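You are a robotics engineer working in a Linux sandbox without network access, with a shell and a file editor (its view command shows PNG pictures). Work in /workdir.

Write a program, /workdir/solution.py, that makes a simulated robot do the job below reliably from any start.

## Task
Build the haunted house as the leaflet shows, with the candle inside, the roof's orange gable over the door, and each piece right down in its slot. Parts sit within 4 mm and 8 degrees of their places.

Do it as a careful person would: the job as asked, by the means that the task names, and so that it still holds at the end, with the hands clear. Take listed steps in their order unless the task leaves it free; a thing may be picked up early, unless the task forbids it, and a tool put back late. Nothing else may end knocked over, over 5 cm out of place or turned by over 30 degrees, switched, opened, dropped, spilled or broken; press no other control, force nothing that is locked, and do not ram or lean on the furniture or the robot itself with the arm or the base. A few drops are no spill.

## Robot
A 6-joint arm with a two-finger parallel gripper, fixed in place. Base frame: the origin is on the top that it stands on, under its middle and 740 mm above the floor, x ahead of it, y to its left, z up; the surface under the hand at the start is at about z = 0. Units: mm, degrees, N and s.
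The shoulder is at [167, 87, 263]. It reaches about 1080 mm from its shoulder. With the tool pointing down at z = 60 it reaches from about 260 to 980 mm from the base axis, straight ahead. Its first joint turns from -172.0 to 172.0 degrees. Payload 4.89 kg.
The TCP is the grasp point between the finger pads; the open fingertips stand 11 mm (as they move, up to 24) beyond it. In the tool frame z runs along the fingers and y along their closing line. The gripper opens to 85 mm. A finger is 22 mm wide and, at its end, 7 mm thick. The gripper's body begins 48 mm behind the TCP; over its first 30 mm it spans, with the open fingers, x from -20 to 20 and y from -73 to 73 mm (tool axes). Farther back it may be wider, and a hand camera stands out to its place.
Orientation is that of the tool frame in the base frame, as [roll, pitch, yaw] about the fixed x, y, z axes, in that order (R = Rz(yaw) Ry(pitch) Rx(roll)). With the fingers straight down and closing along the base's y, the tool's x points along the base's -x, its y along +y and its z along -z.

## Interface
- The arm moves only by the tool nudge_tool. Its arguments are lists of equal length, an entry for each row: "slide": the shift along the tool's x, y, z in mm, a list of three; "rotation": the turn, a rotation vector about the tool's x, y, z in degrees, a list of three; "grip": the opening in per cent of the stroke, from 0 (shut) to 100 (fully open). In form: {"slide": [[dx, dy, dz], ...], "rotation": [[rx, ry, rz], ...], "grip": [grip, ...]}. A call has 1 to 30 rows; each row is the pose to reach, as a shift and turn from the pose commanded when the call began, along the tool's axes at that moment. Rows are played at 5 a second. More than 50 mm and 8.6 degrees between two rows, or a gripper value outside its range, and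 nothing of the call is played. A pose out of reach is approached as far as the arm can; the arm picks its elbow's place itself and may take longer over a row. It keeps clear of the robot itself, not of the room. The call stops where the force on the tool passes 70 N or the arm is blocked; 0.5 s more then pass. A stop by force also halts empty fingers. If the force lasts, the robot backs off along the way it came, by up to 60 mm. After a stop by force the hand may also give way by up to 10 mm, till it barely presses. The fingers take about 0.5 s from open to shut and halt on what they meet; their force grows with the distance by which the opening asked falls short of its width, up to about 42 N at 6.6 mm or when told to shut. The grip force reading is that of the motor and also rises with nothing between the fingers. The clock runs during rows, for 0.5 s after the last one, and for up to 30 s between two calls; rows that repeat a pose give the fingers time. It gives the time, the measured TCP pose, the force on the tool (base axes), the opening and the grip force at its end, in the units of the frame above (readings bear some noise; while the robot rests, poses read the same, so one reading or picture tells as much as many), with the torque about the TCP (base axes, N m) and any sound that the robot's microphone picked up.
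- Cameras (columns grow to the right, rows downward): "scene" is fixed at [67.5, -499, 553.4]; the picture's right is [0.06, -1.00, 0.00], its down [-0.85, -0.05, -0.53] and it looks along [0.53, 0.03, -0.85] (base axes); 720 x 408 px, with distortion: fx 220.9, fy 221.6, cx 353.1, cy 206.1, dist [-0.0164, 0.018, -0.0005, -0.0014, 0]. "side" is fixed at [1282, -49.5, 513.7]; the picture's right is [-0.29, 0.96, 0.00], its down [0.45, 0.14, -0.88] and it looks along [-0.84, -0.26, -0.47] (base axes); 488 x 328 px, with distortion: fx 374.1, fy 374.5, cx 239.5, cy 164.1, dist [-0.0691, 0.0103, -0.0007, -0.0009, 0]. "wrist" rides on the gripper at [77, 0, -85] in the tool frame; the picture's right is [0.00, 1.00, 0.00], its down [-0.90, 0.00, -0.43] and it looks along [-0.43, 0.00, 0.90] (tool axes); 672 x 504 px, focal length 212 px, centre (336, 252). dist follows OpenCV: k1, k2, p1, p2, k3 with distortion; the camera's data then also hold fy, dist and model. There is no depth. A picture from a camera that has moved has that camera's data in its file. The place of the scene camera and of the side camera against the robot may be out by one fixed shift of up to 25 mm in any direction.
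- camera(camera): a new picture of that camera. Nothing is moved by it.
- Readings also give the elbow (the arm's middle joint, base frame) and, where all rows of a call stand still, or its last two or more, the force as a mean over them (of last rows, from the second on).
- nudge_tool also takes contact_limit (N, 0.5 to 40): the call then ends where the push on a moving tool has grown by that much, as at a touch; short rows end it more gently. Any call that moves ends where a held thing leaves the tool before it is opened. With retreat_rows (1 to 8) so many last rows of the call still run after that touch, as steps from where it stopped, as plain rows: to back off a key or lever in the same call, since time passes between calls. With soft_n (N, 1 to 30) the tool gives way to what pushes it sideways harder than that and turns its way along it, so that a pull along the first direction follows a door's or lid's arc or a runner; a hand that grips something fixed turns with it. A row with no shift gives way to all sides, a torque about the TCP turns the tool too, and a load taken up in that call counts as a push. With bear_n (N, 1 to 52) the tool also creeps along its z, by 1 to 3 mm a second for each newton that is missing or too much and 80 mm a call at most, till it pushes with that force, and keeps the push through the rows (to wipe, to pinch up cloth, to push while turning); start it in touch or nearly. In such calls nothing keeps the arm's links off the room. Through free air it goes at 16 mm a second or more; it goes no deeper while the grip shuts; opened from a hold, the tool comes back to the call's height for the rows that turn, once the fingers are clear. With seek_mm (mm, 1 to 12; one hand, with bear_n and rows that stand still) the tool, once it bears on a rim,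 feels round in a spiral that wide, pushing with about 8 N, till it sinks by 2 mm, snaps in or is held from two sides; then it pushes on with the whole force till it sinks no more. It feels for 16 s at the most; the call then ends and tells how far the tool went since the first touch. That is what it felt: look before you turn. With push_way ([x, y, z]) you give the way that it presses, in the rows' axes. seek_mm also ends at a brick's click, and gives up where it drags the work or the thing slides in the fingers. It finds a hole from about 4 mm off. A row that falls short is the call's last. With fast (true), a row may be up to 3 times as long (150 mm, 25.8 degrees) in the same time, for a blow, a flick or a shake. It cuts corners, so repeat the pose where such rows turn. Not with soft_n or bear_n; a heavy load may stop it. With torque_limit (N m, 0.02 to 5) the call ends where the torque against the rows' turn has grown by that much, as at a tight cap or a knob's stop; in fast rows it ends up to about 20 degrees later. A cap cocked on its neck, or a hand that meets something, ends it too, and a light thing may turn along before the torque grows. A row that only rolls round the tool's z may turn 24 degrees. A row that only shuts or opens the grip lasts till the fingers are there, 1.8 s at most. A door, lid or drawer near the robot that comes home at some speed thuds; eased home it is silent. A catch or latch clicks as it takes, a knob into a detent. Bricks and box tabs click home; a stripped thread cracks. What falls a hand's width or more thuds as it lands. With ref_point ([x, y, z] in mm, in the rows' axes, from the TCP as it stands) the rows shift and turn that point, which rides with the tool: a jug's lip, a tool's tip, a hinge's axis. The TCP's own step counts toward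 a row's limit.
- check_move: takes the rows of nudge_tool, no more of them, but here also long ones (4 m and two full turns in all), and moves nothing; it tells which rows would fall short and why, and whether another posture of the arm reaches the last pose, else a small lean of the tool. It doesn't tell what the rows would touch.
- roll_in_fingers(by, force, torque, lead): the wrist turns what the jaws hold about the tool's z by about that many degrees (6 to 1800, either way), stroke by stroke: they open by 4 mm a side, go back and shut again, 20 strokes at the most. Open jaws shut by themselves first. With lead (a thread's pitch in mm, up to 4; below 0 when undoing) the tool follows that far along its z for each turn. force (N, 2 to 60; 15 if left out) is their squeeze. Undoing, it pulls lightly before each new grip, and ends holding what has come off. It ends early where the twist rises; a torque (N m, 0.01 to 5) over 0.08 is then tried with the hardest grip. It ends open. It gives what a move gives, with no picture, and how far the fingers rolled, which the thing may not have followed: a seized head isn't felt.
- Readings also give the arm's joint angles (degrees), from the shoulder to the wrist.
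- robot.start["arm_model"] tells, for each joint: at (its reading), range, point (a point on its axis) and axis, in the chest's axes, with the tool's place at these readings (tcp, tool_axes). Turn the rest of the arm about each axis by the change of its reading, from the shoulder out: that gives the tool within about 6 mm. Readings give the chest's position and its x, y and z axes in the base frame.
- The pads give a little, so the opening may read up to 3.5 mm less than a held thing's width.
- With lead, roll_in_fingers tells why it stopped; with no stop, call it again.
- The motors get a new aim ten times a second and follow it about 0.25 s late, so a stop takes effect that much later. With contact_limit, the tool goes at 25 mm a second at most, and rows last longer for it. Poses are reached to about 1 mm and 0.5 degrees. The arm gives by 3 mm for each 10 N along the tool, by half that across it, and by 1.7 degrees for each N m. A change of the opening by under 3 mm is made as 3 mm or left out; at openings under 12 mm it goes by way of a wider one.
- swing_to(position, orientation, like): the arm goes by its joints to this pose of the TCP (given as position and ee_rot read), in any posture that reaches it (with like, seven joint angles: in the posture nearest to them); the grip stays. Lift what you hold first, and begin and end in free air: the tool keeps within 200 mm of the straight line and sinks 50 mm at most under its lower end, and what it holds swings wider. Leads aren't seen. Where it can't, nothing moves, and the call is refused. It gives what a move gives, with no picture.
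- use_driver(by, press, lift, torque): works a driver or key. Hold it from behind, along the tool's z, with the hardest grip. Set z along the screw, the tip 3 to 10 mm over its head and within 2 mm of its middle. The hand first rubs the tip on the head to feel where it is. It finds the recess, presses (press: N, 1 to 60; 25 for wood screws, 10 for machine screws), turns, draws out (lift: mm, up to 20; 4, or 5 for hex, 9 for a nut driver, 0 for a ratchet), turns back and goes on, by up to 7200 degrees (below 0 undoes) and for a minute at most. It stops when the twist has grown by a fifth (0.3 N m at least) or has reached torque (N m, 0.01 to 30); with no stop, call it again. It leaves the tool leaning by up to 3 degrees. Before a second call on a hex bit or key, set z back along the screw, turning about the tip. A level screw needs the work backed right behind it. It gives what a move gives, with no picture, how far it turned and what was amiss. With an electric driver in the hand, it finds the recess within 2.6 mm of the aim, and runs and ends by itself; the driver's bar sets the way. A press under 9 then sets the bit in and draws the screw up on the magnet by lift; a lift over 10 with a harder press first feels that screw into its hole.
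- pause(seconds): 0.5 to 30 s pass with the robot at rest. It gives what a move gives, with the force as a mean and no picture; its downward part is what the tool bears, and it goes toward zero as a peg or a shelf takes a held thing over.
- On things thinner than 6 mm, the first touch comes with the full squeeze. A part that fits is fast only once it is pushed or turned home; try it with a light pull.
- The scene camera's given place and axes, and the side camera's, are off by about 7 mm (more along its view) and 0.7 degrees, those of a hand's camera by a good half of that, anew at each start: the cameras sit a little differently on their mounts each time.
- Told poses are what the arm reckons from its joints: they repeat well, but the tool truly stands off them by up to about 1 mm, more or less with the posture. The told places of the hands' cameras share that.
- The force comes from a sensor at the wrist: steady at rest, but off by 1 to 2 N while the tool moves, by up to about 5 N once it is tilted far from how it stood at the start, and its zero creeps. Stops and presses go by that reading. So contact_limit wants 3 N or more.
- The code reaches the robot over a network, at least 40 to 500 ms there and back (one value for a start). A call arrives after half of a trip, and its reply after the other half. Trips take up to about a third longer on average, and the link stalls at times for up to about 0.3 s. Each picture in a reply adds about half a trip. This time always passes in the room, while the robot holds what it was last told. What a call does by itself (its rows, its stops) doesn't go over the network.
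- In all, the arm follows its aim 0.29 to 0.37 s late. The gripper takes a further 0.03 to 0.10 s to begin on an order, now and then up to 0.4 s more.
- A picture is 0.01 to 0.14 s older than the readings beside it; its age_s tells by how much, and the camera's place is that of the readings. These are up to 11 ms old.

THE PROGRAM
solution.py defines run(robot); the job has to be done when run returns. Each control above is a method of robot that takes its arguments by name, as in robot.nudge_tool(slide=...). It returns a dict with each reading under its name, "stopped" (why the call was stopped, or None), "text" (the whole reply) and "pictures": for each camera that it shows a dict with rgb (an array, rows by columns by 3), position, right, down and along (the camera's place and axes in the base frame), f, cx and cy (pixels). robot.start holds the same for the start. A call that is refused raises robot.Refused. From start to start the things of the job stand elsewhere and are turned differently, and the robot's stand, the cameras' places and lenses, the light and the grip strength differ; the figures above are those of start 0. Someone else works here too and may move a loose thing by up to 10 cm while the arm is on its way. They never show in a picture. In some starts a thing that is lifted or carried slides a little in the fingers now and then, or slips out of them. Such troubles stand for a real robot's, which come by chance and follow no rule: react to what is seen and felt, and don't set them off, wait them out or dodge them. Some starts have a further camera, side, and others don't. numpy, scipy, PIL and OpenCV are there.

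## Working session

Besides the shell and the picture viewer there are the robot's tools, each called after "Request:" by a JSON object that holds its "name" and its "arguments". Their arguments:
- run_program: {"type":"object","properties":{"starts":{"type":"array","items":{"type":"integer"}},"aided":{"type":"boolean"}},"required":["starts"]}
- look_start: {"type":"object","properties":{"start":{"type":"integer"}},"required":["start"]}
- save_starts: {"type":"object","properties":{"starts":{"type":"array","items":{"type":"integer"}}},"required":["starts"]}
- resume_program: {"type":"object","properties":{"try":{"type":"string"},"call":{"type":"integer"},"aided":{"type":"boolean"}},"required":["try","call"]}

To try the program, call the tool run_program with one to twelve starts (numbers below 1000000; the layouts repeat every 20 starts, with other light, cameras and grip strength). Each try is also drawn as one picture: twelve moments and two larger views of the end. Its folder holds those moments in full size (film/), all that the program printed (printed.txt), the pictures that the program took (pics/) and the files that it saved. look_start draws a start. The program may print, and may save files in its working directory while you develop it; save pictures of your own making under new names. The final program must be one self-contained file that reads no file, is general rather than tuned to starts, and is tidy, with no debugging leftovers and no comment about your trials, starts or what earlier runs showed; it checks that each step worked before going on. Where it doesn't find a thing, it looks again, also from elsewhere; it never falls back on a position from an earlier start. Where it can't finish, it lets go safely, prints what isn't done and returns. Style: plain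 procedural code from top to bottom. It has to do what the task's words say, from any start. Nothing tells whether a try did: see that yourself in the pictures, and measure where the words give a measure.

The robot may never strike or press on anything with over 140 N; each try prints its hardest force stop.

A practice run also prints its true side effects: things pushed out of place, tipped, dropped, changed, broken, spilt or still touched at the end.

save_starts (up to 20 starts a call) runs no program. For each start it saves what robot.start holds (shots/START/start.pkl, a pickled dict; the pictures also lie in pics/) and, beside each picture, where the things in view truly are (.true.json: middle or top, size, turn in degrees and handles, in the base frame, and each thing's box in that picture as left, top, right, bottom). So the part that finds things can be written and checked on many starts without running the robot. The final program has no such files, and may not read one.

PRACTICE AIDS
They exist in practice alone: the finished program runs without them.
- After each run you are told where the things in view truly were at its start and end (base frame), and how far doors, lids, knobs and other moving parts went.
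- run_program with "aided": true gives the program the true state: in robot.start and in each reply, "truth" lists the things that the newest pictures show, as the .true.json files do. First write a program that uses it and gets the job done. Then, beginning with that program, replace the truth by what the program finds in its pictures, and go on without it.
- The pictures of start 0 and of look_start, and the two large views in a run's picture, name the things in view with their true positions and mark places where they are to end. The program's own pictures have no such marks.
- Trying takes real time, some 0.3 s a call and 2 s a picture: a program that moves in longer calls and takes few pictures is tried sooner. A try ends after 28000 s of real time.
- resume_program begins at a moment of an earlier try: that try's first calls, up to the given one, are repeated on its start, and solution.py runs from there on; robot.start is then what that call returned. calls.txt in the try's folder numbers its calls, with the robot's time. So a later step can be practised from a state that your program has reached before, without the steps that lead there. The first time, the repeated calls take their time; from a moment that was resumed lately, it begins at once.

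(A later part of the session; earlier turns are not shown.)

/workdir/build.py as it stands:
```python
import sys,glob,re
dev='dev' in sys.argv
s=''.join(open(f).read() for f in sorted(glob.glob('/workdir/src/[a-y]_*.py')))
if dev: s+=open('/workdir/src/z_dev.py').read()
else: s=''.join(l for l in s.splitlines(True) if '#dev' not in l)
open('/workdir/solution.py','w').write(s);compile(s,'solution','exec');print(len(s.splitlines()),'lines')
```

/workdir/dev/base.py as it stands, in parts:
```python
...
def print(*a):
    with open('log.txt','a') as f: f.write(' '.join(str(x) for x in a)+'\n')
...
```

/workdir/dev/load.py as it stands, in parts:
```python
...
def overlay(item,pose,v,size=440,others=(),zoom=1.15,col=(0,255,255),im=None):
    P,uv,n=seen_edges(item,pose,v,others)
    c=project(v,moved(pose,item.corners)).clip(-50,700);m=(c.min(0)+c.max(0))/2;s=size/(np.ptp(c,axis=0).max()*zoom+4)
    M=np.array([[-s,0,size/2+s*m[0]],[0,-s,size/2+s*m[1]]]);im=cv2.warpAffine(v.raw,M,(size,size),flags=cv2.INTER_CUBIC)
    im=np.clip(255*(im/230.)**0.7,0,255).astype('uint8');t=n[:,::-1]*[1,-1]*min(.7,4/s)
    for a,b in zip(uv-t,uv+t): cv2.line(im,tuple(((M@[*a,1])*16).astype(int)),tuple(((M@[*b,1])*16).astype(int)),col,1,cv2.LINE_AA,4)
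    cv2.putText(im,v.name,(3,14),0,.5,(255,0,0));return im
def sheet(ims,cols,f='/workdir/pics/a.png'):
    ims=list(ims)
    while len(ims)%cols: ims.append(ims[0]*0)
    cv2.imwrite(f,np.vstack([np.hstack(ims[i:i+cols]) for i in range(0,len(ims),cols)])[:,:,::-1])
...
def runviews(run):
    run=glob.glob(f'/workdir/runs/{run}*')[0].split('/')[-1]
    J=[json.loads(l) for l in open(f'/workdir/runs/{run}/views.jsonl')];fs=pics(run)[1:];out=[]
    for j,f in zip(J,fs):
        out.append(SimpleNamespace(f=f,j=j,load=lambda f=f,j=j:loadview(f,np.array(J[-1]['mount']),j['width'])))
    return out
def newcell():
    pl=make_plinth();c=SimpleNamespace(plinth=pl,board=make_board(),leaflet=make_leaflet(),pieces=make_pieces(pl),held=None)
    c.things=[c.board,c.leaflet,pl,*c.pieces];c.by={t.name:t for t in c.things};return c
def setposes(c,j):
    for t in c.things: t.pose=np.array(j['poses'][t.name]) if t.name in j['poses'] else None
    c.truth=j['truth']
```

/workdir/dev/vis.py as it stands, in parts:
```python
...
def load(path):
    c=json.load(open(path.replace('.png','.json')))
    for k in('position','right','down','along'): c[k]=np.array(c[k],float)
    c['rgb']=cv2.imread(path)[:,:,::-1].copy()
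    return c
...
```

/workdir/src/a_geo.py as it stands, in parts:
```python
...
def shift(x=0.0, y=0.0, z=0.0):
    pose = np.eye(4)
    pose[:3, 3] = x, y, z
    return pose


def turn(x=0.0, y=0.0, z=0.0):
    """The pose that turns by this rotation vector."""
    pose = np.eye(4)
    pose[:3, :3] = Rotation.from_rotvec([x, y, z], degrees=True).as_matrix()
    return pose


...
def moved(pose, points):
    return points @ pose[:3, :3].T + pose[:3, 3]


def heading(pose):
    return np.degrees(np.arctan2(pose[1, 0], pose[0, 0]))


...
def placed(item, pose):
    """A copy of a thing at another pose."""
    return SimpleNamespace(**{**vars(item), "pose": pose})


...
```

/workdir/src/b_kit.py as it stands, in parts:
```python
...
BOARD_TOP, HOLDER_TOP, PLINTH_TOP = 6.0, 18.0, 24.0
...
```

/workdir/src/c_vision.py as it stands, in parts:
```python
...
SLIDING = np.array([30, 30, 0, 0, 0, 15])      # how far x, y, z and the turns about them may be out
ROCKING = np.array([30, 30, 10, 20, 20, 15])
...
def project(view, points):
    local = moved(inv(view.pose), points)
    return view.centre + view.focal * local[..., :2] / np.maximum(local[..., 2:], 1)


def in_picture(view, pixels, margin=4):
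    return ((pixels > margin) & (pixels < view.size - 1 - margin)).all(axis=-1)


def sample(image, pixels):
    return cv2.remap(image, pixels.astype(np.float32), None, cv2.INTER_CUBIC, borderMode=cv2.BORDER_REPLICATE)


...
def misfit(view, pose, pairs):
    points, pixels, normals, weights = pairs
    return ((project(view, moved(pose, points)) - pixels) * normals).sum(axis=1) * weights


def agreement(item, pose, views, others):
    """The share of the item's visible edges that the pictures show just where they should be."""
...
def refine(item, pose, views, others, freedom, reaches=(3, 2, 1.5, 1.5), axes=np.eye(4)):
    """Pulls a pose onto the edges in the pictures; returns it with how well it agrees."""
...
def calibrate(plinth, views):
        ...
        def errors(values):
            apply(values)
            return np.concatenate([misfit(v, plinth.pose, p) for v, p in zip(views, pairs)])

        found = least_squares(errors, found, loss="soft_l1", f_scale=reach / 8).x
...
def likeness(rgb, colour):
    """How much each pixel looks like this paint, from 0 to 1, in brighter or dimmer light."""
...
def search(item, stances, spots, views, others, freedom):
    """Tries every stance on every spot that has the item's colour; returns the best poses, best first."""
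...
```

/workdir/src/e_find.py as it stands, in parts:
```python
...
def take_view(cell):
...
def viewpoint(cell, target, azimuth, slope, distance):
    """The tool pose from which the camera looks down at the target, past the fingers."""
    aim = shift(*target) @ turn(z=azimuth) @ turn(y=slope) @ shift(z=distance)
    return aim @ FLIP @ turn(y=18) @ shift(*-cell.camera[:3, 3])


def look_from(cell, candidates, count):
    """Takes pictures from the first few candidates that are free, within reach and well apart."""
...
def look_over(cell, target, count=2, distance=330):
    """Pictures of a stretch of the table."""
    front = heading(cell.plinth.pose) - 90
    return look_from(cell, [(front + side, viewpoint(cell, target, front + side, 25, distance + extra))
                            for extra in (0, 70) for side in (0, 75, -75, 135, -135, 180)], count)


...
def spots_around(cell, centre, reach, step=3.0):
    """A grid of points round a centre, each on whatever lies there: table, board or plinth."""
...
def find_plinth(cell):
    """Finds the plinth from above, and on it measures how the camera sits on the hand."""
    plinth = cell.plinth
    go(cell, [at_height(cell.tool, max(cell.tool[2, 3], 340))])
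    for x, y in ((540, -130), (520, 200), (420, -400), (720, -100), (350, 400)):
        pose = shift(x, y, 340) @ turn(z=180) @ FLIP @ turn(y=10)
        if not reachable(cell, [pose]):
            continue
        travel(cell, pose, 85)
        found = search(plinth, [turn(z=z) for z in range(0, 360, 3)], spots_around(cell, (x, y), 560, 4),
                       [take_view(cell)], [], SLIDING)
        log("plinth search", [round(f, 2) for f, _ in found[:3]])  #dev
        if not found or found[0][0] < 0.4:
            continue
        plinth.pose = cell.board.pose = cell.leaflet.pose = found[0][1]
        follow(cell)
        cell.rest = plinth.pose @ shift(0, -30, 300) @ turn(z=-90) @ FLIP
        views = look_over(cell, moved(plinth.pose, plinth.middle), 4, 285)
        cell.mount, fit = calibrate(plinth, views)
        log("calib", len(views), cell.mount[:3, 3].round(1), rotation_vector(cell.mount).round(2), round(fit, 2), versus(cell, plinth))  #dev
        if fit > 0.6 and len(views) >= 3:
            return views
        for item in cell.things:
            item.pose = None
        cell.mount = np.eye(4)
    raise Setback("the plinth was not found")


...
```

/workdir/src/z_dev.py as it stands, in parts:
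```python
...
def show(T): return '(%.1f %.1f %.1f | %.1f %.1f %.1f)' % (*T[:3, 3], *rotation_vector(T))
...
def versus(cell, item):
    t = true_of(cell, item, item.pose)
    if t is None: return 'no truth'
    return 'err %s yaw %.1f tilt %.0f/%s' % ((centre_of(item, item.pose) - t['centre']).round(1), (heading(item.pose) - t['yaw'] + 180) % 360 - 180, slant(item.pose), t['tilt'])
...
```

View /workdir/pics/a.png

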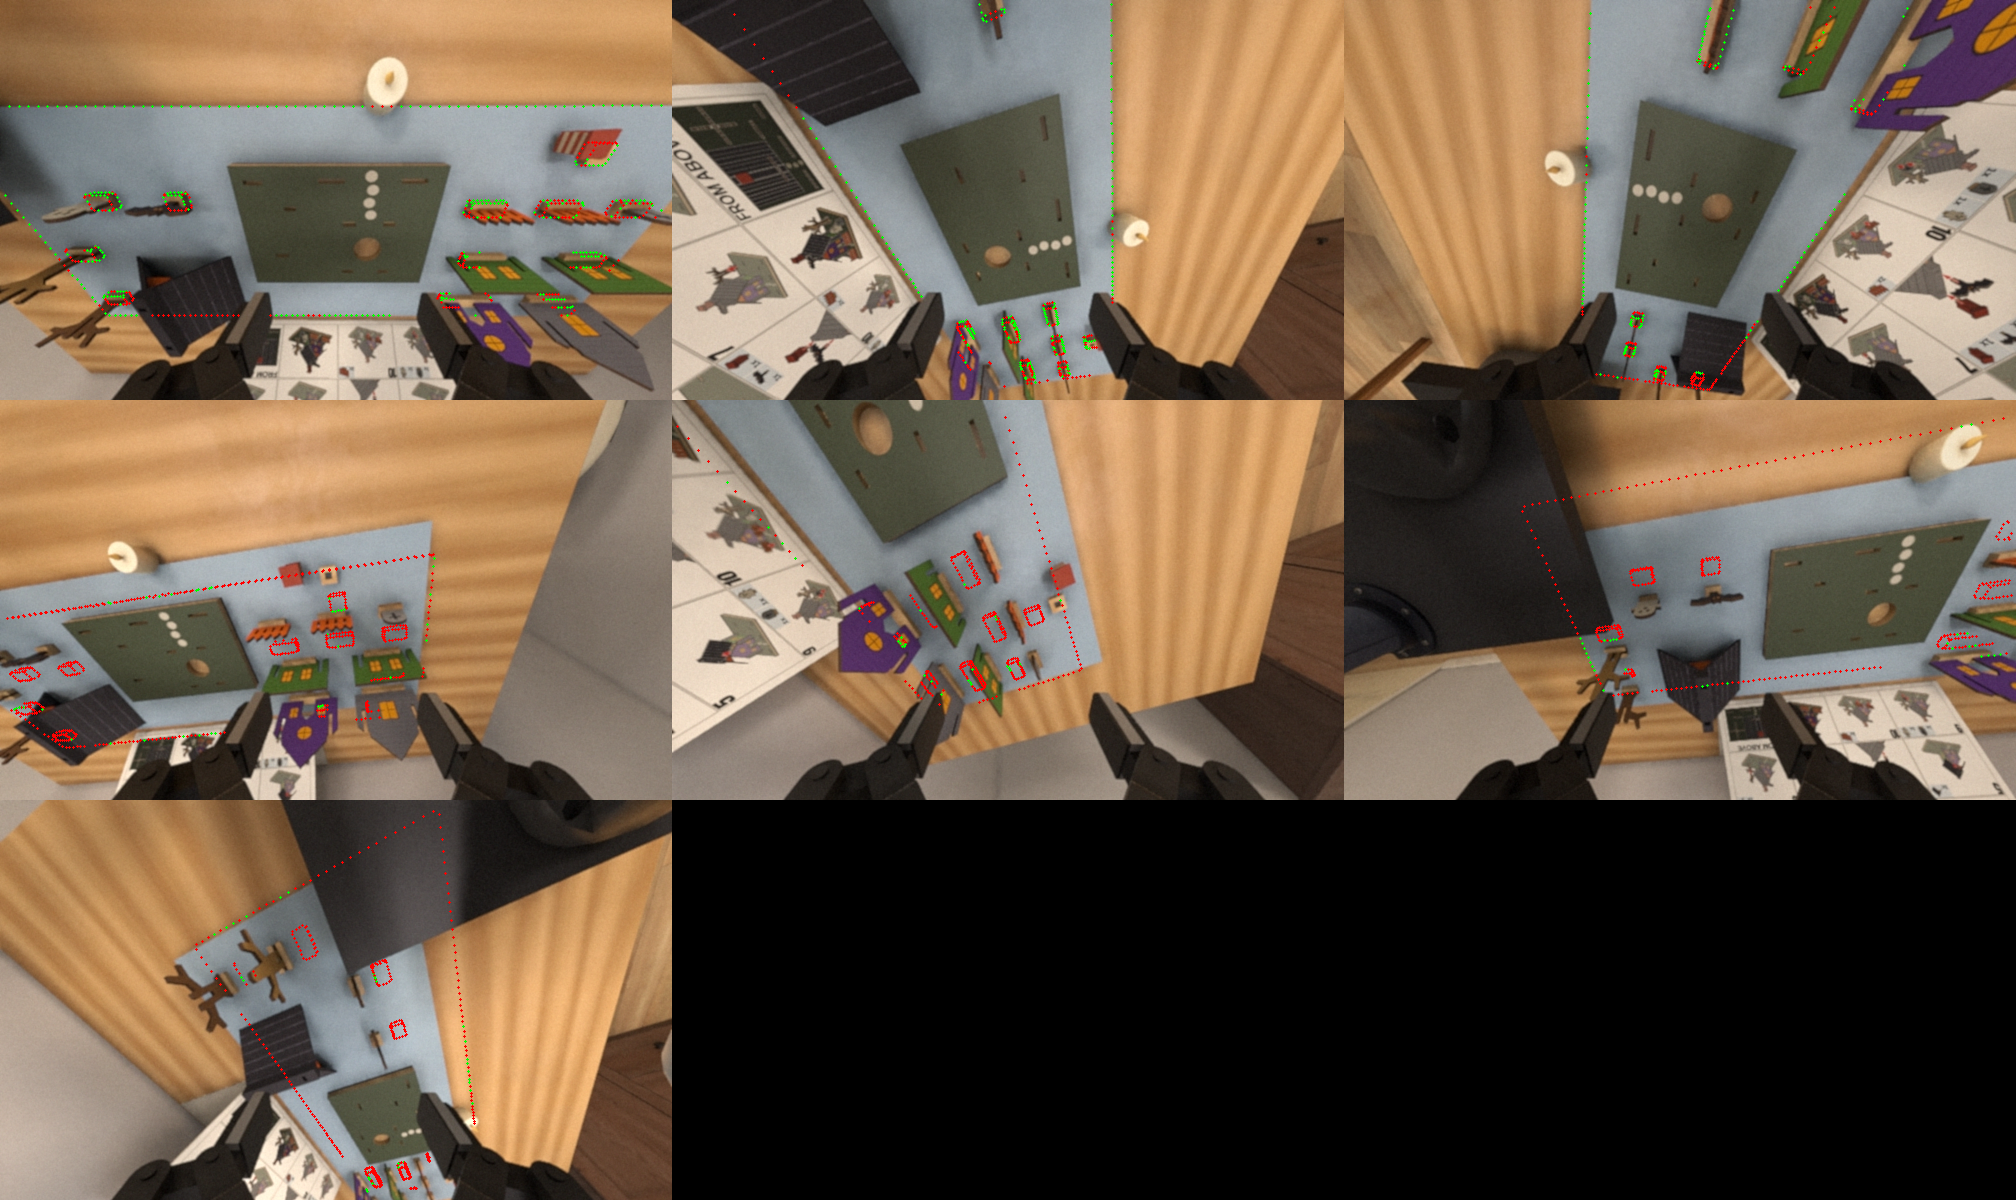

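```bash
cd /workdir && python - <<'E'
s=open('src/e_find.py').read()
s=s.replace('''        found = search(plinth, [turn(z=z) for z in range(0, 360, 3)], spots_around(cell, (x, y), 560, 4),
                       [take_view(cell)], [], SLIDING)
''','''        views = [take_view(cell)]
        found = search(plinth, [turn(z=z) for z in range(0, 360, 3)], spots_around(cell, (x, y), 560, 4),
                       views, [], SLIDING)
''')
s=s.replace('''        views = look_over(cell, moved(plinth.pose, plinth.middle), 4, 285)
''','''        for aside, side, slope, distance in ((40, 90, 30, 310), (60, 0, 5, 230), (0, 0, 42, 290), (-60, 0, 15, 250),
                                             (-30, -90, 32, 330)):
            target, azimuth = moved(plinth.pose, np.array([aside, 0, PLINTH_TOP])), heading(plinth.pose) - 90 + side
            views += look_from(cell, [(azimuth, viewpoint(cell, target, azimuth + veer, slope, distance + extra))
                                      for extra in (0, 50) for veer in (0, -25, 25, -50, 50)], 1)
''').replace("if fit > 0.6 and len(views) >= 3:","if fit > 0.6:")
s=s.replace("[round(f, 2) for f, _ in","[round(float(f), 2) for f, _ in")
open('src/e_find.py','w').write(s)
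s=open('src/c_vision.py').read()
s=s.replace("""            return np.concatenate([misfit(v, plinth.pose, p) for v, p in zip(views, pairs)])""","""            return np.concatenate([misfit(v, plinth.pose, p) for v, p in zip(views, pairs)]
                                  + [values[:3] / 20, values[3:6] / 2])""")
open('src/c_vision.py','w').write(s)
E
python build.py dev
```

```text
1104 lines
```

Request:
{"name": "run_program", "arguments": {"starts": [20], "aided": true}}

```text
start 20: the program ran to its end; ended at 97 s after 49 calls; force stops 0; side effects: none; picture: runs/014_start20/film.png
truly, at the start (base frame, mm): house plinth middle [490.0, -254.0, 15.0], turned 180.0 degrees; door wall middle [705.0, -389.0, 80.0], turned 180.0 degrees; window wall middle [850.0, -389.0, 80.0], turned -180.0 degrees; side wall middle [705.0, -304.0, 45.0], turned 180.0 degrees; side wall middle [850.0, -304.0, 45.0], turned 180.0 degrees; flameless candle middle [533.0, -99.0, 29.0], turned 120.0 degrees; house roof middle [255.0, -359.0, 52.0], turned 180.0 degrees; chimney middle [736.0, -146.0, 29.0], turned 3.0 degrees; wooden bat middle [285.0, -214.0, 33.0], turned 180.0 degrees; tree trunk middle [115.0, -384.0, 55.0], turned 180.0 degrees; tree crown middle [115.0, -294.0, 68.0], turned -180.0 degrees; picket fence middle [680.0, -224.0, 33.0], turned 180.0 degrees; picket fence middle [775.0, -224.0, 33.0], turned 180.0 degrees; gravestone middle [865.0, -224.0, 33.0], turned 180.0 degrees; wooden ghost middle [190.0, -214.0, 40.0], turned 180.0 degrees; house board middle [490.0, -274.0, 9.0], turned 180.0 degrees
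truly, at the end (base frame, mm): house plinth middle [490.0, -254.0, 15.0], turned 180.0 degrees; door wall middle [705.0, -389.0, 80.0], turned 180.0 degrees; window wall middle [850.0, -389.0, 80.0], turned -180.0 degrees; side wall middle [705.0, -304.0, 45.0], turned 180.0 degrees; side wall middle [850.0, -304.0, 45.0], turned 180.0 degrees; flameless candle middle [533.0, -99.0, 29.0], turned 120.0 degrees; house roof middle [255.0, -359.0, 52.0], turned 180.0 degrees; chimney middle [736.0, -146.0, 29.0], turned 3.0 degrees; wooden bat middle [285.0, -214.0, 33.0], turned 180.0 degrees; tree trunk middle [115.0, -384.0, 55.0], turned 180.0 degrees; tree crown middle [115.0, -294.0, 68.0], turned -180.0 degrees; picket fence middle [680.0, -224.0, 33.0], turned 180.0 degrees; picket fence middle [775.0, -224.0, 33.0], turned 180.0 degrees; gravestone middle [865.0, -224.0, 33.0], turned 180.0 degrees; wooden ghost middle [190.0, -214.0, 40.0], turned 180.0 degrees; haunted house leaflet middle [490.0, -544.0, 133.0], turned -180.0 degrees
No grip reaches the candle.
Not done: the candle.
```

```bash
cd /workdir; cut -c1-170 runs/014_start20/log.txt
```

```text
plinth search [0.59, 0.59, 0.59]
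calib 6 [-4.4 -2.4 -3. ] [-0.03 -0.17 -0.02] 0.82 err [-0.4 -0.5 -0. ] yaw -0.1 tilt 0/0
board 0.56 (-0.2 0.1 0.0 | 0.0 0.0 0.0)
survey candle [0.41, 0.14, 0.0, 0.0] err [ -16.  -401.5   20.6] yaw 133.6 tilt 78/14
survey roof [0.56, 0.56, 0.56, 0.56] err [-0.5 -0.3  0.3] yaw 0.4 tilt 1/0
survey chimney [0.49, 0.49, 0.49, 0.49] err [-0.2 -1.4 -2.3] yaw -2.2 tilt 2/0
CANDLE
  confirm candle fit 0.49 paint 0.78 (4.8 -40.3 38.0 | -88.9 29.4 -9.0) err [ -36.4 -402.6    6.3] yaw 16.9 tilt 110/14
  no grip candle 0 {} set()
```

```bash
cd /workdir && cat > dev/t6.py <<'E'
exec(open('/workdir/dev/load.py').read())
R=runviews('014');c=newcell();setposes(c,R[9].j);ims=[];it=c.by['candle']
vs=[r.load() for r in R[:10]]
p=shift(533,-99,29)@turn(x=-14)@shift(z=-26)
p,f=refine(it,p,vs[1:6],[],ROCKING);print(show(p),f,versus(c,placed(it,p)))
for v in vs:
    uv=project(v,moved(p,it.inner))
    if in_picture(v,uv).all():
        px=sample(v.rgb,uv[None])[0];print(v.name,round(agreement(it,p,[v],[]),2),np.median(px,0),likeness(px,it.colour).mean().round(2),round(v.weakest,1));ims.append(overlay(it,p,v,240,zoom=1.5))
sheet(ims,5)
E
python dev/t6.py
```

```text
(532.5 -106.1 4.1 | -13.6 0.6 8.8) 0.6479216394047586 err [-0.7 -1.   0.4] yaw -111.4 tilt 14/14
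005 0.74 [254.00201 240.48886 205.91692] 0.88 5.7
011 0.66 [172.55428 149.20825 113.20633] 0.71 5.5
016 0.6 [187.73181  162.68738  127.608665] 0.78 5.2
020 0.74 [235.6871  211.29611 172.95256] 0.84 5.1
025 0.59 [227.4467  205.362   171.58553] 0.81 5.2
030 0.66 [151.78749 127.44758  99.89586] 0.56 5.7
035 0.62 [163.00352 134.13025 102.97879] 0.49 5.2
045 0.5 [213.43465 178.97461 133.54172] 0.64 5.0
050 0.43 [88.098885 80.44039  73.450745] 0.23 5.3
```

View /workdir/pics/a.png

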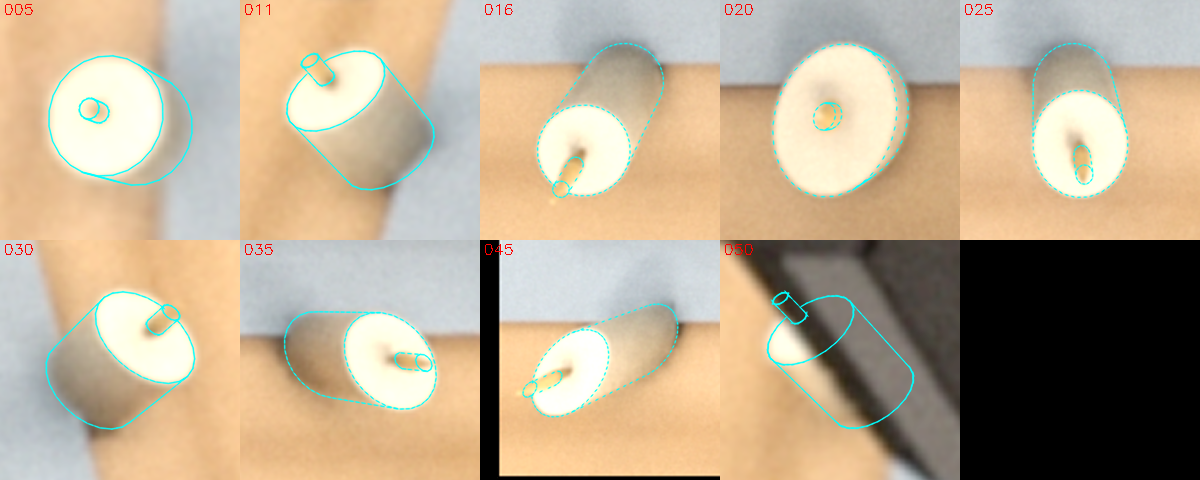

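```bash
cd /workdir && ls && wc -l src/*.py && cat build.py && cat src/a_geo.py src/b_kit.py
```

```text
build.py
dev
pics
runs
shots
show_true.py
solution.py
src
start0
  192 src/a_geo.py
  118 src/b_kit.py
  223 src/c_vision.py
  146 src/d_motion.py
  229 src/e_find.py
  157 src/f_build.py
   39 src/z_dev.py
 1104 total
import sys,glob,re
dev='dev' in sys.argv
s=''.join(open(f).read() for f in sorted(glob.glob('/workdir/src/[a-y]_*.py')))
if dev: s+=open('/workdir/src/z_dev.py').read()
else: s=''.join(l for l in s.splitlines(True) if '#dev' not in l)
open('/workdir/solution.py','w').write(s);compile(s,'solution','exec');print(len(s.splitlines()),'lines')
"""Builds the haunted house kit in the order of its leaflet.

Every piece is found by matching a drawing of it to the wrist camera's pictures. A grip is
chosen that clears everything near by, the piece is lowered by feel, and its seat is checked
in a new picture. Lengths are in mm, angles in degrees, poses are 4 x 4 matrices.
"""
from functools import lru_cache
from itertools import product
from types import SimpleNamespace

import cv2
import numpy as np
from numpy.linalg import inv, norm
from scipy.optimize import least_squares
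from scipy.spatial.transform import Rotation


# ---------------------------------------------------------------- poses

def shift(x=0.0, y=0.0, z=0.0):
    pose = np.eye(4)
    pose[:3, 3] = x, y, z
    return pose


def turn(x=0.0, y=0.0, z=0.0):
    """The pose that turns by this rotation vector."""
    pose = np.eye(4)
    pose[:3, :3] = Rotation.from_rotvec([x, y, z], degrees=True).as_matrix()
    return pose


def rotation_vector(pose):
    return Rotation.from_matrix(pose[:3, :3]).as_rotvec(degrees=True)


def moved(pose, points):
    return points @ pose[:3, :3].T + pose[:3, 3]


def heading(pose):
    return np.degrees(np.arctan2(pose[1, 0], pose[0, 0]))


def apart(item, pose, other):
    """How far the item's middle moves, and how far it turns, from one pose to the other."""
    return norm(moved(pose, item.middle) - moved(other, item.middle)), norm(rotation_vector(inv(pose) @ other))


def slant(pose):
    """How far a pose's z axis is from the vertical."""
    return np.degrees(np.arccos(np.clip(pose[2, 2], -1, 1)))


# ---------------------------------------------------------------- shapes

def mirrored(*half):
    """A symmetric outline from the x, z pairs of its right half."""
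    half = np.reshape(half, (-1, 2)).astype(float)
    return np.vstack([half, half[half[:, 0] > 0][::-1] * [-1, 1]])


def oblong(x, y, length, width):
    return np.array([x, y]) + np.array([[-1, -1], [1, -1], [1, 1], [-1, 1]]) * [length / 2, width / 2]


def oval(x, y, length, width, corners=24):
    angles = np.arange(corners) * 2 * np.pi / corners
    return np.column_stack([x + length / 2 * np.cos(angles), y + width / 2 * np.sin(angles)])


def edge_samples(start, end, normals, spacing, round_only=False):
    """Points along an edge, each with its direction and the normals of the two faces beside it."""
    length = norm(end - start)
    count = max(1, round(length / spacing))
    return [[*(start + (end - start) * (i + 0.5) / count), *(end - start) / length,
             *normals[0], *normals[1], round_only] for i in range(count)]


def mark(outline, level, axis, side, spacing=3):
    """The edges of something drawn on, or cut into, a face."""
    corners = np.insert(outline, axis, level, axis=1)
    normal = np.eye(3)[axis] * side
    return [sample for start, end in zip(corners, np.roll(corners, -1, axis=0))
            for sample in edge_samples(start, end, (normal, normal), spacing)]


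def prism(outline, low, high, axis=1, spacing=3):
    """An outline drawn out along one axis, with its edges and a map of the distance from it."""
    if cv2.contourArea(outline.astype(np.float32), oriented=True) < 0:
        outline = outline[::-1]
    along = np.roll(outline, -1, axis=0) - outline
    sides = np.insert(along[:, ::-1] * [1, -1] / norm(along, axis=1)[:, None], axis, 0, axis=1)
    ends = [np.insert(outline, axis, level, axis=1) for level in (low, high)]
    edges = []
    for i, side in enumerate(sides):
        for corners, sign in zip(ends, (-1, 1)):
            edges += edge_samples(corners[i], corners[(i + 1) % len(sides)],
                                  (side, sign * np.eye(3)[axis]), spacing)
        edges += edge_samples(ends[0][i], ends[1][i], (side, sides[i - 1]), spacing,
                              side @ sides[i - 1] > 0.85)
    origin = outline.min(axis=0) - 30
    inside = np.zeros((2 * np.ptp(outline, axis=0) + 121).astype(int)[::-1], np.uint8)
    cv2.fillPoly(inside, [np.round((outline - origin) * 32).astype(np.int32)], 1, shift=4)
    distance = (cv2.distanceTransform(1 - inside, cv2.DIST_L2, 5)
                - cv2.distanceTransform(inside, cv2.DIST_L2, 5) + inside) / 2
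    corners = np.vstack(ends)
    return SimpleNamespace(axis=axis, origin=origin, distance=distance, edges=edges,
                           corners=corners, low=corners.min(axis=0), high=corners.max(axis=0))


def block(x, y, length, width, low, high, spacing=3):
    return prism(oblong(x, y, length, width), low, high, 2, spacing)


def solid_distance(solid, points):
    """How far points lie outside a prism; below 0 inside it."""
    flat = (np.delete(points, solid.axis, axis=-1) - solid.origin) * 2
    cell = np.clip(np.round(flat), 0, np.array(solid.distance.shape[::-1]) - 1).astype(int)
    across = solid.distance[cell[..., 1], cell[..., 0]] + np.maximum(norm(flat - cell, axis=-1) - 1, 0) / 2
    depth = points[..., solid.axis]
    beyond = np.maximum(solid.low[solid.axis] - depth, depth - solid.high[solid.axis])
    return np.hypot(np.maximum(across, 0), np.maximum(beyond, 0)) + np.minimum(np.maximum(across, beyond), 0)


def thing(name, solids, marks=(), **more):
    """A rigid thing made of prisms; its pose stays None until it has been seen."""
    edges = np.array([e for solid in solids for e in solid.edges] + list(marks))
    corners = np.vstack([solid.corners for solid in solids])
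    low, high = corners.min(axis=0), corners.max(axis=0)
    inner = np.random.default_rng(0).uniform(low, high, (1500, 3))
    inner = inner[np.min([solid_distance(solid, inner) for solid in solids], axis=0) < -1.2][:40]
    return SimpleNamespace(name=name, solids=solids, edges=edges, corners=corners, inner=inner, pose=None,
                           surface=np.vstack([edges[:, :3], corners]), middle=(low + high) / 2, **more)


def placed(item, pose):
    """A copy of a thing at another pose."""
    return SimpleNamespace(**{**vars(item), "pose": pose})


def distance_to(item, points):
    local = moved(inv(item.pose), points)
    return np.min([solid_distance(solid, local) for solid in item.solids], axis=0)


def clearance(mover, items, enough=30.0):
    """The least gap between a thing and the others or the table, up to `enough`."""
    own = moved(mover.pose, mover.surface)
    least = min(enough, own[:, 2].min())
    for item in items:
        theirs = moved(item.pose, item.surface)
        for body, bounds, points in ((item, theirs, own), (mover, own, theirs)):
            near = ((points > bounds.min(axis=0) - enough) & (points < bounds.max(axis=0) + enough)).all(axis=1)
            if near.any():
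                least = min(least, distance_to(body, points[near]).min())
    return least


def hidden(items, points, eye):
    """Which of the points cannot be seen from the eye because of these things."""
    covered = np.zeros(len(points), bool)
    for item in items:
        start, end = moved(inv(item.pose), points), moved(inv(item.pose), eye)
        way = end - start + 1e-9
        for solid in item.solids:
            bounds = np.sort([(solid.low + 0.3 - start) / way, (solid.high - 0.3 - start) / way], axis=0)
            enter, leave = np.maximum(bounds[0].max(axis=1), 0), np.minimum(bounds[1].min(axis=1), 1)
            near = np.flatnonzero((enter < leave) & ~covered)
            steps = np.linspace(enter[near], leave[near], 26)[1:-1, :, None]
            covered[near] = (solid_distance(solid, start[near] + steps * way[near]) < -0.3).any(axis=0)
    return covered


def fingertip(opening):
    """How far the fingertips stand beyond the TCP at this opening."""
    return np.sqrt(57.5 ** 2 - (opening / 2 - 5.7) ** 2) - 33


@lru_cache(maxsize=None)
def hand(opening):
    """The gripper with its camera and the wrist, in the tool's frame."""
    y, z = opening / 2, fingertip(opening)
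    pad = np.array([[y, z], [y + 7.5, z], [y + 9, z - 38], [y, z - 38]])
    links = np.array([[y + 1, z - 38], [y + 26, z - 39], [y + 32, z - 46], [66 + y / 7, -78],
                      [60 + y / 7, -92], [5, -92], [5, -72]])
    solids = [prism(pad * [side, 1], -11, 11, 0) for side in (-1, 1)]
    solids += [prism(links * [side, 1], -17, 17, 0, 6) for side in (-1, 1)]
    solids += [block(0, 0, 40, 60, -110, -50, 6), block(-42, 0, 22, 54, -128, -92, 6),
               block(80, 0, 32, 46, -124, -90, 6), prism(oval(0, 0, 78, 78), -200, -110, 2, 12),
               prism(oval(0, 0, 116, 116), -300, -200, 2, 20)]
    return thing("hand", solids)


# ---------------------------------------------------------------- the kit
# A piece's frame has z up and x along its face, with the origin in the middle of the edge it stands on.
# The plinth's and the board's frames have x to the right and y to the back, seen from the door.

THICK = 5.0
BOARD_TOP, HOLDER_TOP, PLINTH_TOP = 6.0, 18.0, 24.0
FLIP = turn(x=180)


def grips(width, yaws, leans, x, z, bite=14):
    """Ways to hold a piece at (x, 0, z), the fingertips reaching `bite` beyond that point."""
    return [SimpleNamespace(width=width, pose=shift(x, 0, z) @ turn(z=yaw) @ FLIP @ turn(y=lean)
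                            @ shift(z=bite - fingertip(width)))
            for lean in leans for yaw in yaws]


def by_faces(x, z):
    return grips(THICK, (0, 180), (0, 10, -10, 20, -20, 30, -30, 40, -40, 50), x, z)


def flat(name, colour, outline, drawn, **more):
    """A piece cut from plywood and painted alike on both faces."""
    marks = [e for side in (-1, 1) for shape in drawn for e in mark(shape, side * THICK / 2, 1, side)]
    return thing(name, [prism(outline, -THICK / 2, THICK / 2, spacing=2.5)], marks, colour=colour, flat=True,
                 alike=[np.eye(4), turn(z=180)], **more)


def make_plinth():
    slots = [(-66, -13, 16.4), (-14, -13, 16.4), (-66, 63, 16.4), (-14, 63, 16.4), (79, 35, 18.4),
             (60, -34, 14.4), (100, -66, 22.4), (-88, -68, 30.4), (8, -68, 30.4)]
    drawn = [oblong(x, y, length, 5.4) for x, y, length in slots] + [oval(-40, 25, 38, 38)]
    drawn += [oval(x, y, 14, 12, 12) for x, y in ((-40.5, -26.4), (-37.5, -42.1), (-40.5, -57.8), (-37.5, -73.4))]
    return thing("plinth", [block(0, 0, 250, 170, BOARD_TOP, PLINTH_TOP, 5)],
                 [e for shape in drawn for e in mark(shape, PLINTH_TOP, 2, 1, 4)], colour=(74, 79, 63))


def make_board():
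    """The board with the holders that the flat pieces are supplied in."""
    holders = [(-215, 135, 82), (-360, 135, 82), (-215, 50, 60), (-360, 50, 60), (-190, -30, 44), (-285, -30, 44),
               (-375, -30, 36), (205, -40, 23), (300, -40, 28), (375, 130, 32), (375, 40, 36)]
    solids = [block(x, y, length, 19, BOARD_TOP, HOLDER_TOP, 5) for x, y, length in holders]
    solids += [block(-290, -95, 23, 23, BOARD_TOP, HOLDER_TOP, 5), block(0, 20, 860, 320, 0, BOARD_TOP, 10)]
    return thing("board", solids)


def make_leaflet():
    """The room to leave for the leaflet on its easel behind the board."""
    return thing("leaflet", [prism(np.array([[192.0, 0], [390, 0], [390, 270]]), -215, 265, 0, 12)])


def make_pieces(plinth):
    """The pieces in the leaflet's order. Each has a seat on its base, and a holder on the board."""
    gable = (0, 135.4, 37, 95, 39.5, 82, 40.3, 74, 40.3, 39, 45.7, 39, 45.7, 84.8, 56, 73.5, 56, 0,
             34, 0, 34, -8.4, 32, -11.4, 20, -11.4, 18, -8.4, 18, 0)
    candle = thing("candle", [prism(oval(0, 0, 36, 36), 0, 33.3, 2), prism(oval(0, 0, 6, 6, 12), 39, 48, 2)],
                   colour=(215, 200, 167), flat=False, alike=[turn(z=z) for z in range(0, 360, 15)],
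                   base=plinth, seat=shift(-40, 25, 12), holder=None,
                   grips=grips(36, range(0, 360, 15), (0,), 0, 26, 10))
    door_wall = flat("door wall", (74, 46, 90), mirrored(*gable, 12, 0, 12, 37, 0, 48),
                     [oval(0, 76, 24, 24), oblong(-26, 30, 14, 22), oblong(26, 30, 14, 22)],
                     base=plinth, seat=shift(-40, -13, PLINTH_TOP), holder=shift(-215, 135, HOLDER_TOP),
                     grips=by_faces(0, 97))
    window_wall = flat("window wall", (90, 85, 86), mirrored(*gable), [oblong(0, 45, 26, 38)],
                       base=plinth, seat=shift(-40, 63, PLINTH_TOP), holder=shift(-360, 135, HOLDER_TOP),
                       grips=by_faces(0, 97))
    side_walls = [flat(f"{side} wall", (69, 92, 40),
                       mirrored(52, 78, 52, 0, 44, 0, 40.7, 6, 40.7, 39, 35.3, 39, 35.3, 6, 32, 0),
                       [oblong(-16, 39.5, 16, 26), oblong(16, 39.5, 16, 26)],
                       base=plinth, seat=shift(x, 25, PLINTH_TOP) @ turn(z=-90),
                       holder=shift(stored, 50, BOARD_TOP), grips=by_faces(0, 46))
                  for side, x, stored in (("right", 3, -215), ("left", -83, -360))]
    roof = thing("roof", [prism(mirrored(9, 91.6, 9, 71, 73, 0, 66.5, 0, 0, 73.5), -58, 58, spacing=4)],
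                 mark(oblong(0, 36, 9.4, 9.4), 91.6, 2, 1) + mark(oblong(0, -40, 9.4, 5.4), 91.6, 2, 1)
                 + [e for side in (-1, 1) for e in mark(mirrored(0, 73.5, 20, 51.5), 58 * side, 1, side)],
                 colour=(45, 42, 43), flat=False, alike=[np.eye(4)],
                 base=plinth, seat=shift(-40, 25, 84.3), holder=None,
                 grips=grips(18, (-90, 90), (0, 10, -10, 20, -20, 30, -30), 0, 83, 9.5))
    bat = flat("bat", (40, 33, 32),
               mirrored(0, 35, 2, 35, 4, 40, 6, 32, 8, 30, 19, 38, 35, 34, 33, 21, 26, 22, 20, 17, 13, 20, 6.5, 15,
                        6, 0, 4.5, 0, 4.5, -6, 3, -9), [],
               base=roof, seat=shift(0, -40, 91.6), holder=shift(205, -40, HOLDER_TOP),
               grips=by_faces(0, 22))
    stripes = [e for side in (-1, 1) for z in (8, 17.5, 27) for e in mark(oblong(0, z, 19, 4.7), 10 * side, 0, side)]
    chimney = thing("chimney", [block(0, 0, 25, 25, 32, 37), block(0, 0, 20, 20, 0, 32), block(0, 0, 9, 9, -9, 0)],
                    stripes, colour=(134, 66, 50), flat=False, alike=[np.eye(4), turn(z=180)],
                    base=roof, seat=shift(0, 36, 91.6), holder=None,
                    grips=grips(25, (-90, 90, 0, 180), (0, 15, -15), 0, 27)
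                    + grips(25, (-90, 90, 0, 180), (45, -45), 0, 33, 1))
    trunk = flat("trunk", (70, 48, 31),
                 mirrored(2.7, 37, 2.7, 68, 5, 73, 10, 72, 11, 65, 22, 66, 28, 86, 34, 84, 30, 64, 41, 62, 40, 55,
                          25, 56, 11, 50, 11, 16, 17, 0, 9, 0, 9, -8.4, 7, -11.4), [],
                 base=plinth, seat=shift(79, 35, PLINTH_TOP), holder=shift(375, 130, HOLDER_TOP),
                 grips=by_faces(0, 40))
    crown = flat("crown", (105, 78, 46),
                 mirrored(0, 124, 5, 120, 7.5, 82.5, 20, 85.5, 23.5, 105, 29, 104, 27.5, 86, 39, 84.5, 38, 78,
                          23, 78, 10, 66, 11, 0, 2.7, 0, 2.7, 37), [],
                 base=plinth, seat=shift(79, 35, PLINTH_TOP) @ turn(z=-90),
                 holder=shift(375, 40, BOARD_TOP), grips=by_faces(0, 100))
    gravestone = flat("gravestone", (110, 105, 100),
                      mirrored(0, 42, 6, 40.8, 11.3, 37.3, 14.8, 32, 16, 26, 16, 0, 11, 0, 11, -8.4, 9, -11.4),
                      [mirrored(2, 34.5, 2, 28.5, 7.5, 28.5, 7.5, 24.5, 2, 24.5, 2, 11)],
                      base=plinth, seat=shift(100, -66, PLINTH_TOP), holder=shift(-375, -30, HOLDER_TOP),
                      grips=by_faces(0, 22))
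    ghost = flat("ghost", (150, 142, 125),
                 mirrored(0, 56, 5.4, 55, 10, 52, 13, 47.4, 14, 42, 14, 29, 21, 31, 20, 26, 14, 19, 17, 0,
                          7, 0, 7, -8.4, 5, -11.4), [oval(x, z, 5, 7, 8) for x, z in ((-5, 41), (5, 41), (0, 31))],
                 base=plinth, seat=shift(60, -34, PLINTH_TOP), holder=shift(300, -40, HOLDER_TOP),
                 grips=by_faces(-4, 28))
    fences = [flat(f"{side} fence", (150, 72, 35),
                   mirrored(0, 41, 4, 35, 4, 29, 9, 29, 9, 35, 13, 41, 17, 35, 17, 29, 22, 29, 22, 35, 26, 41,
                            30, 35, 30, 0, 15, 0, 15, -8.4, 13, -11.4),
                   [oblong(x, 15, 5, 15) for x in (-19.5, -6.5, 6.5, 19.5)],
                   base=plinth, seat=shift(x, -68, PLINTH_TOP), holder=shift(stored, -30, HOLDER_TOP),
                   grips=grips(60, (-90,), (-20, -30), 0, 21, 12))
              for side, x, stored in (("right", 8, -190), ("left", -88, -285))]
    return [candle, door_wall, window_wall, *side_walls, roof, bat, chimney, trunk, crown, gravestone, ghost, *fences]
```

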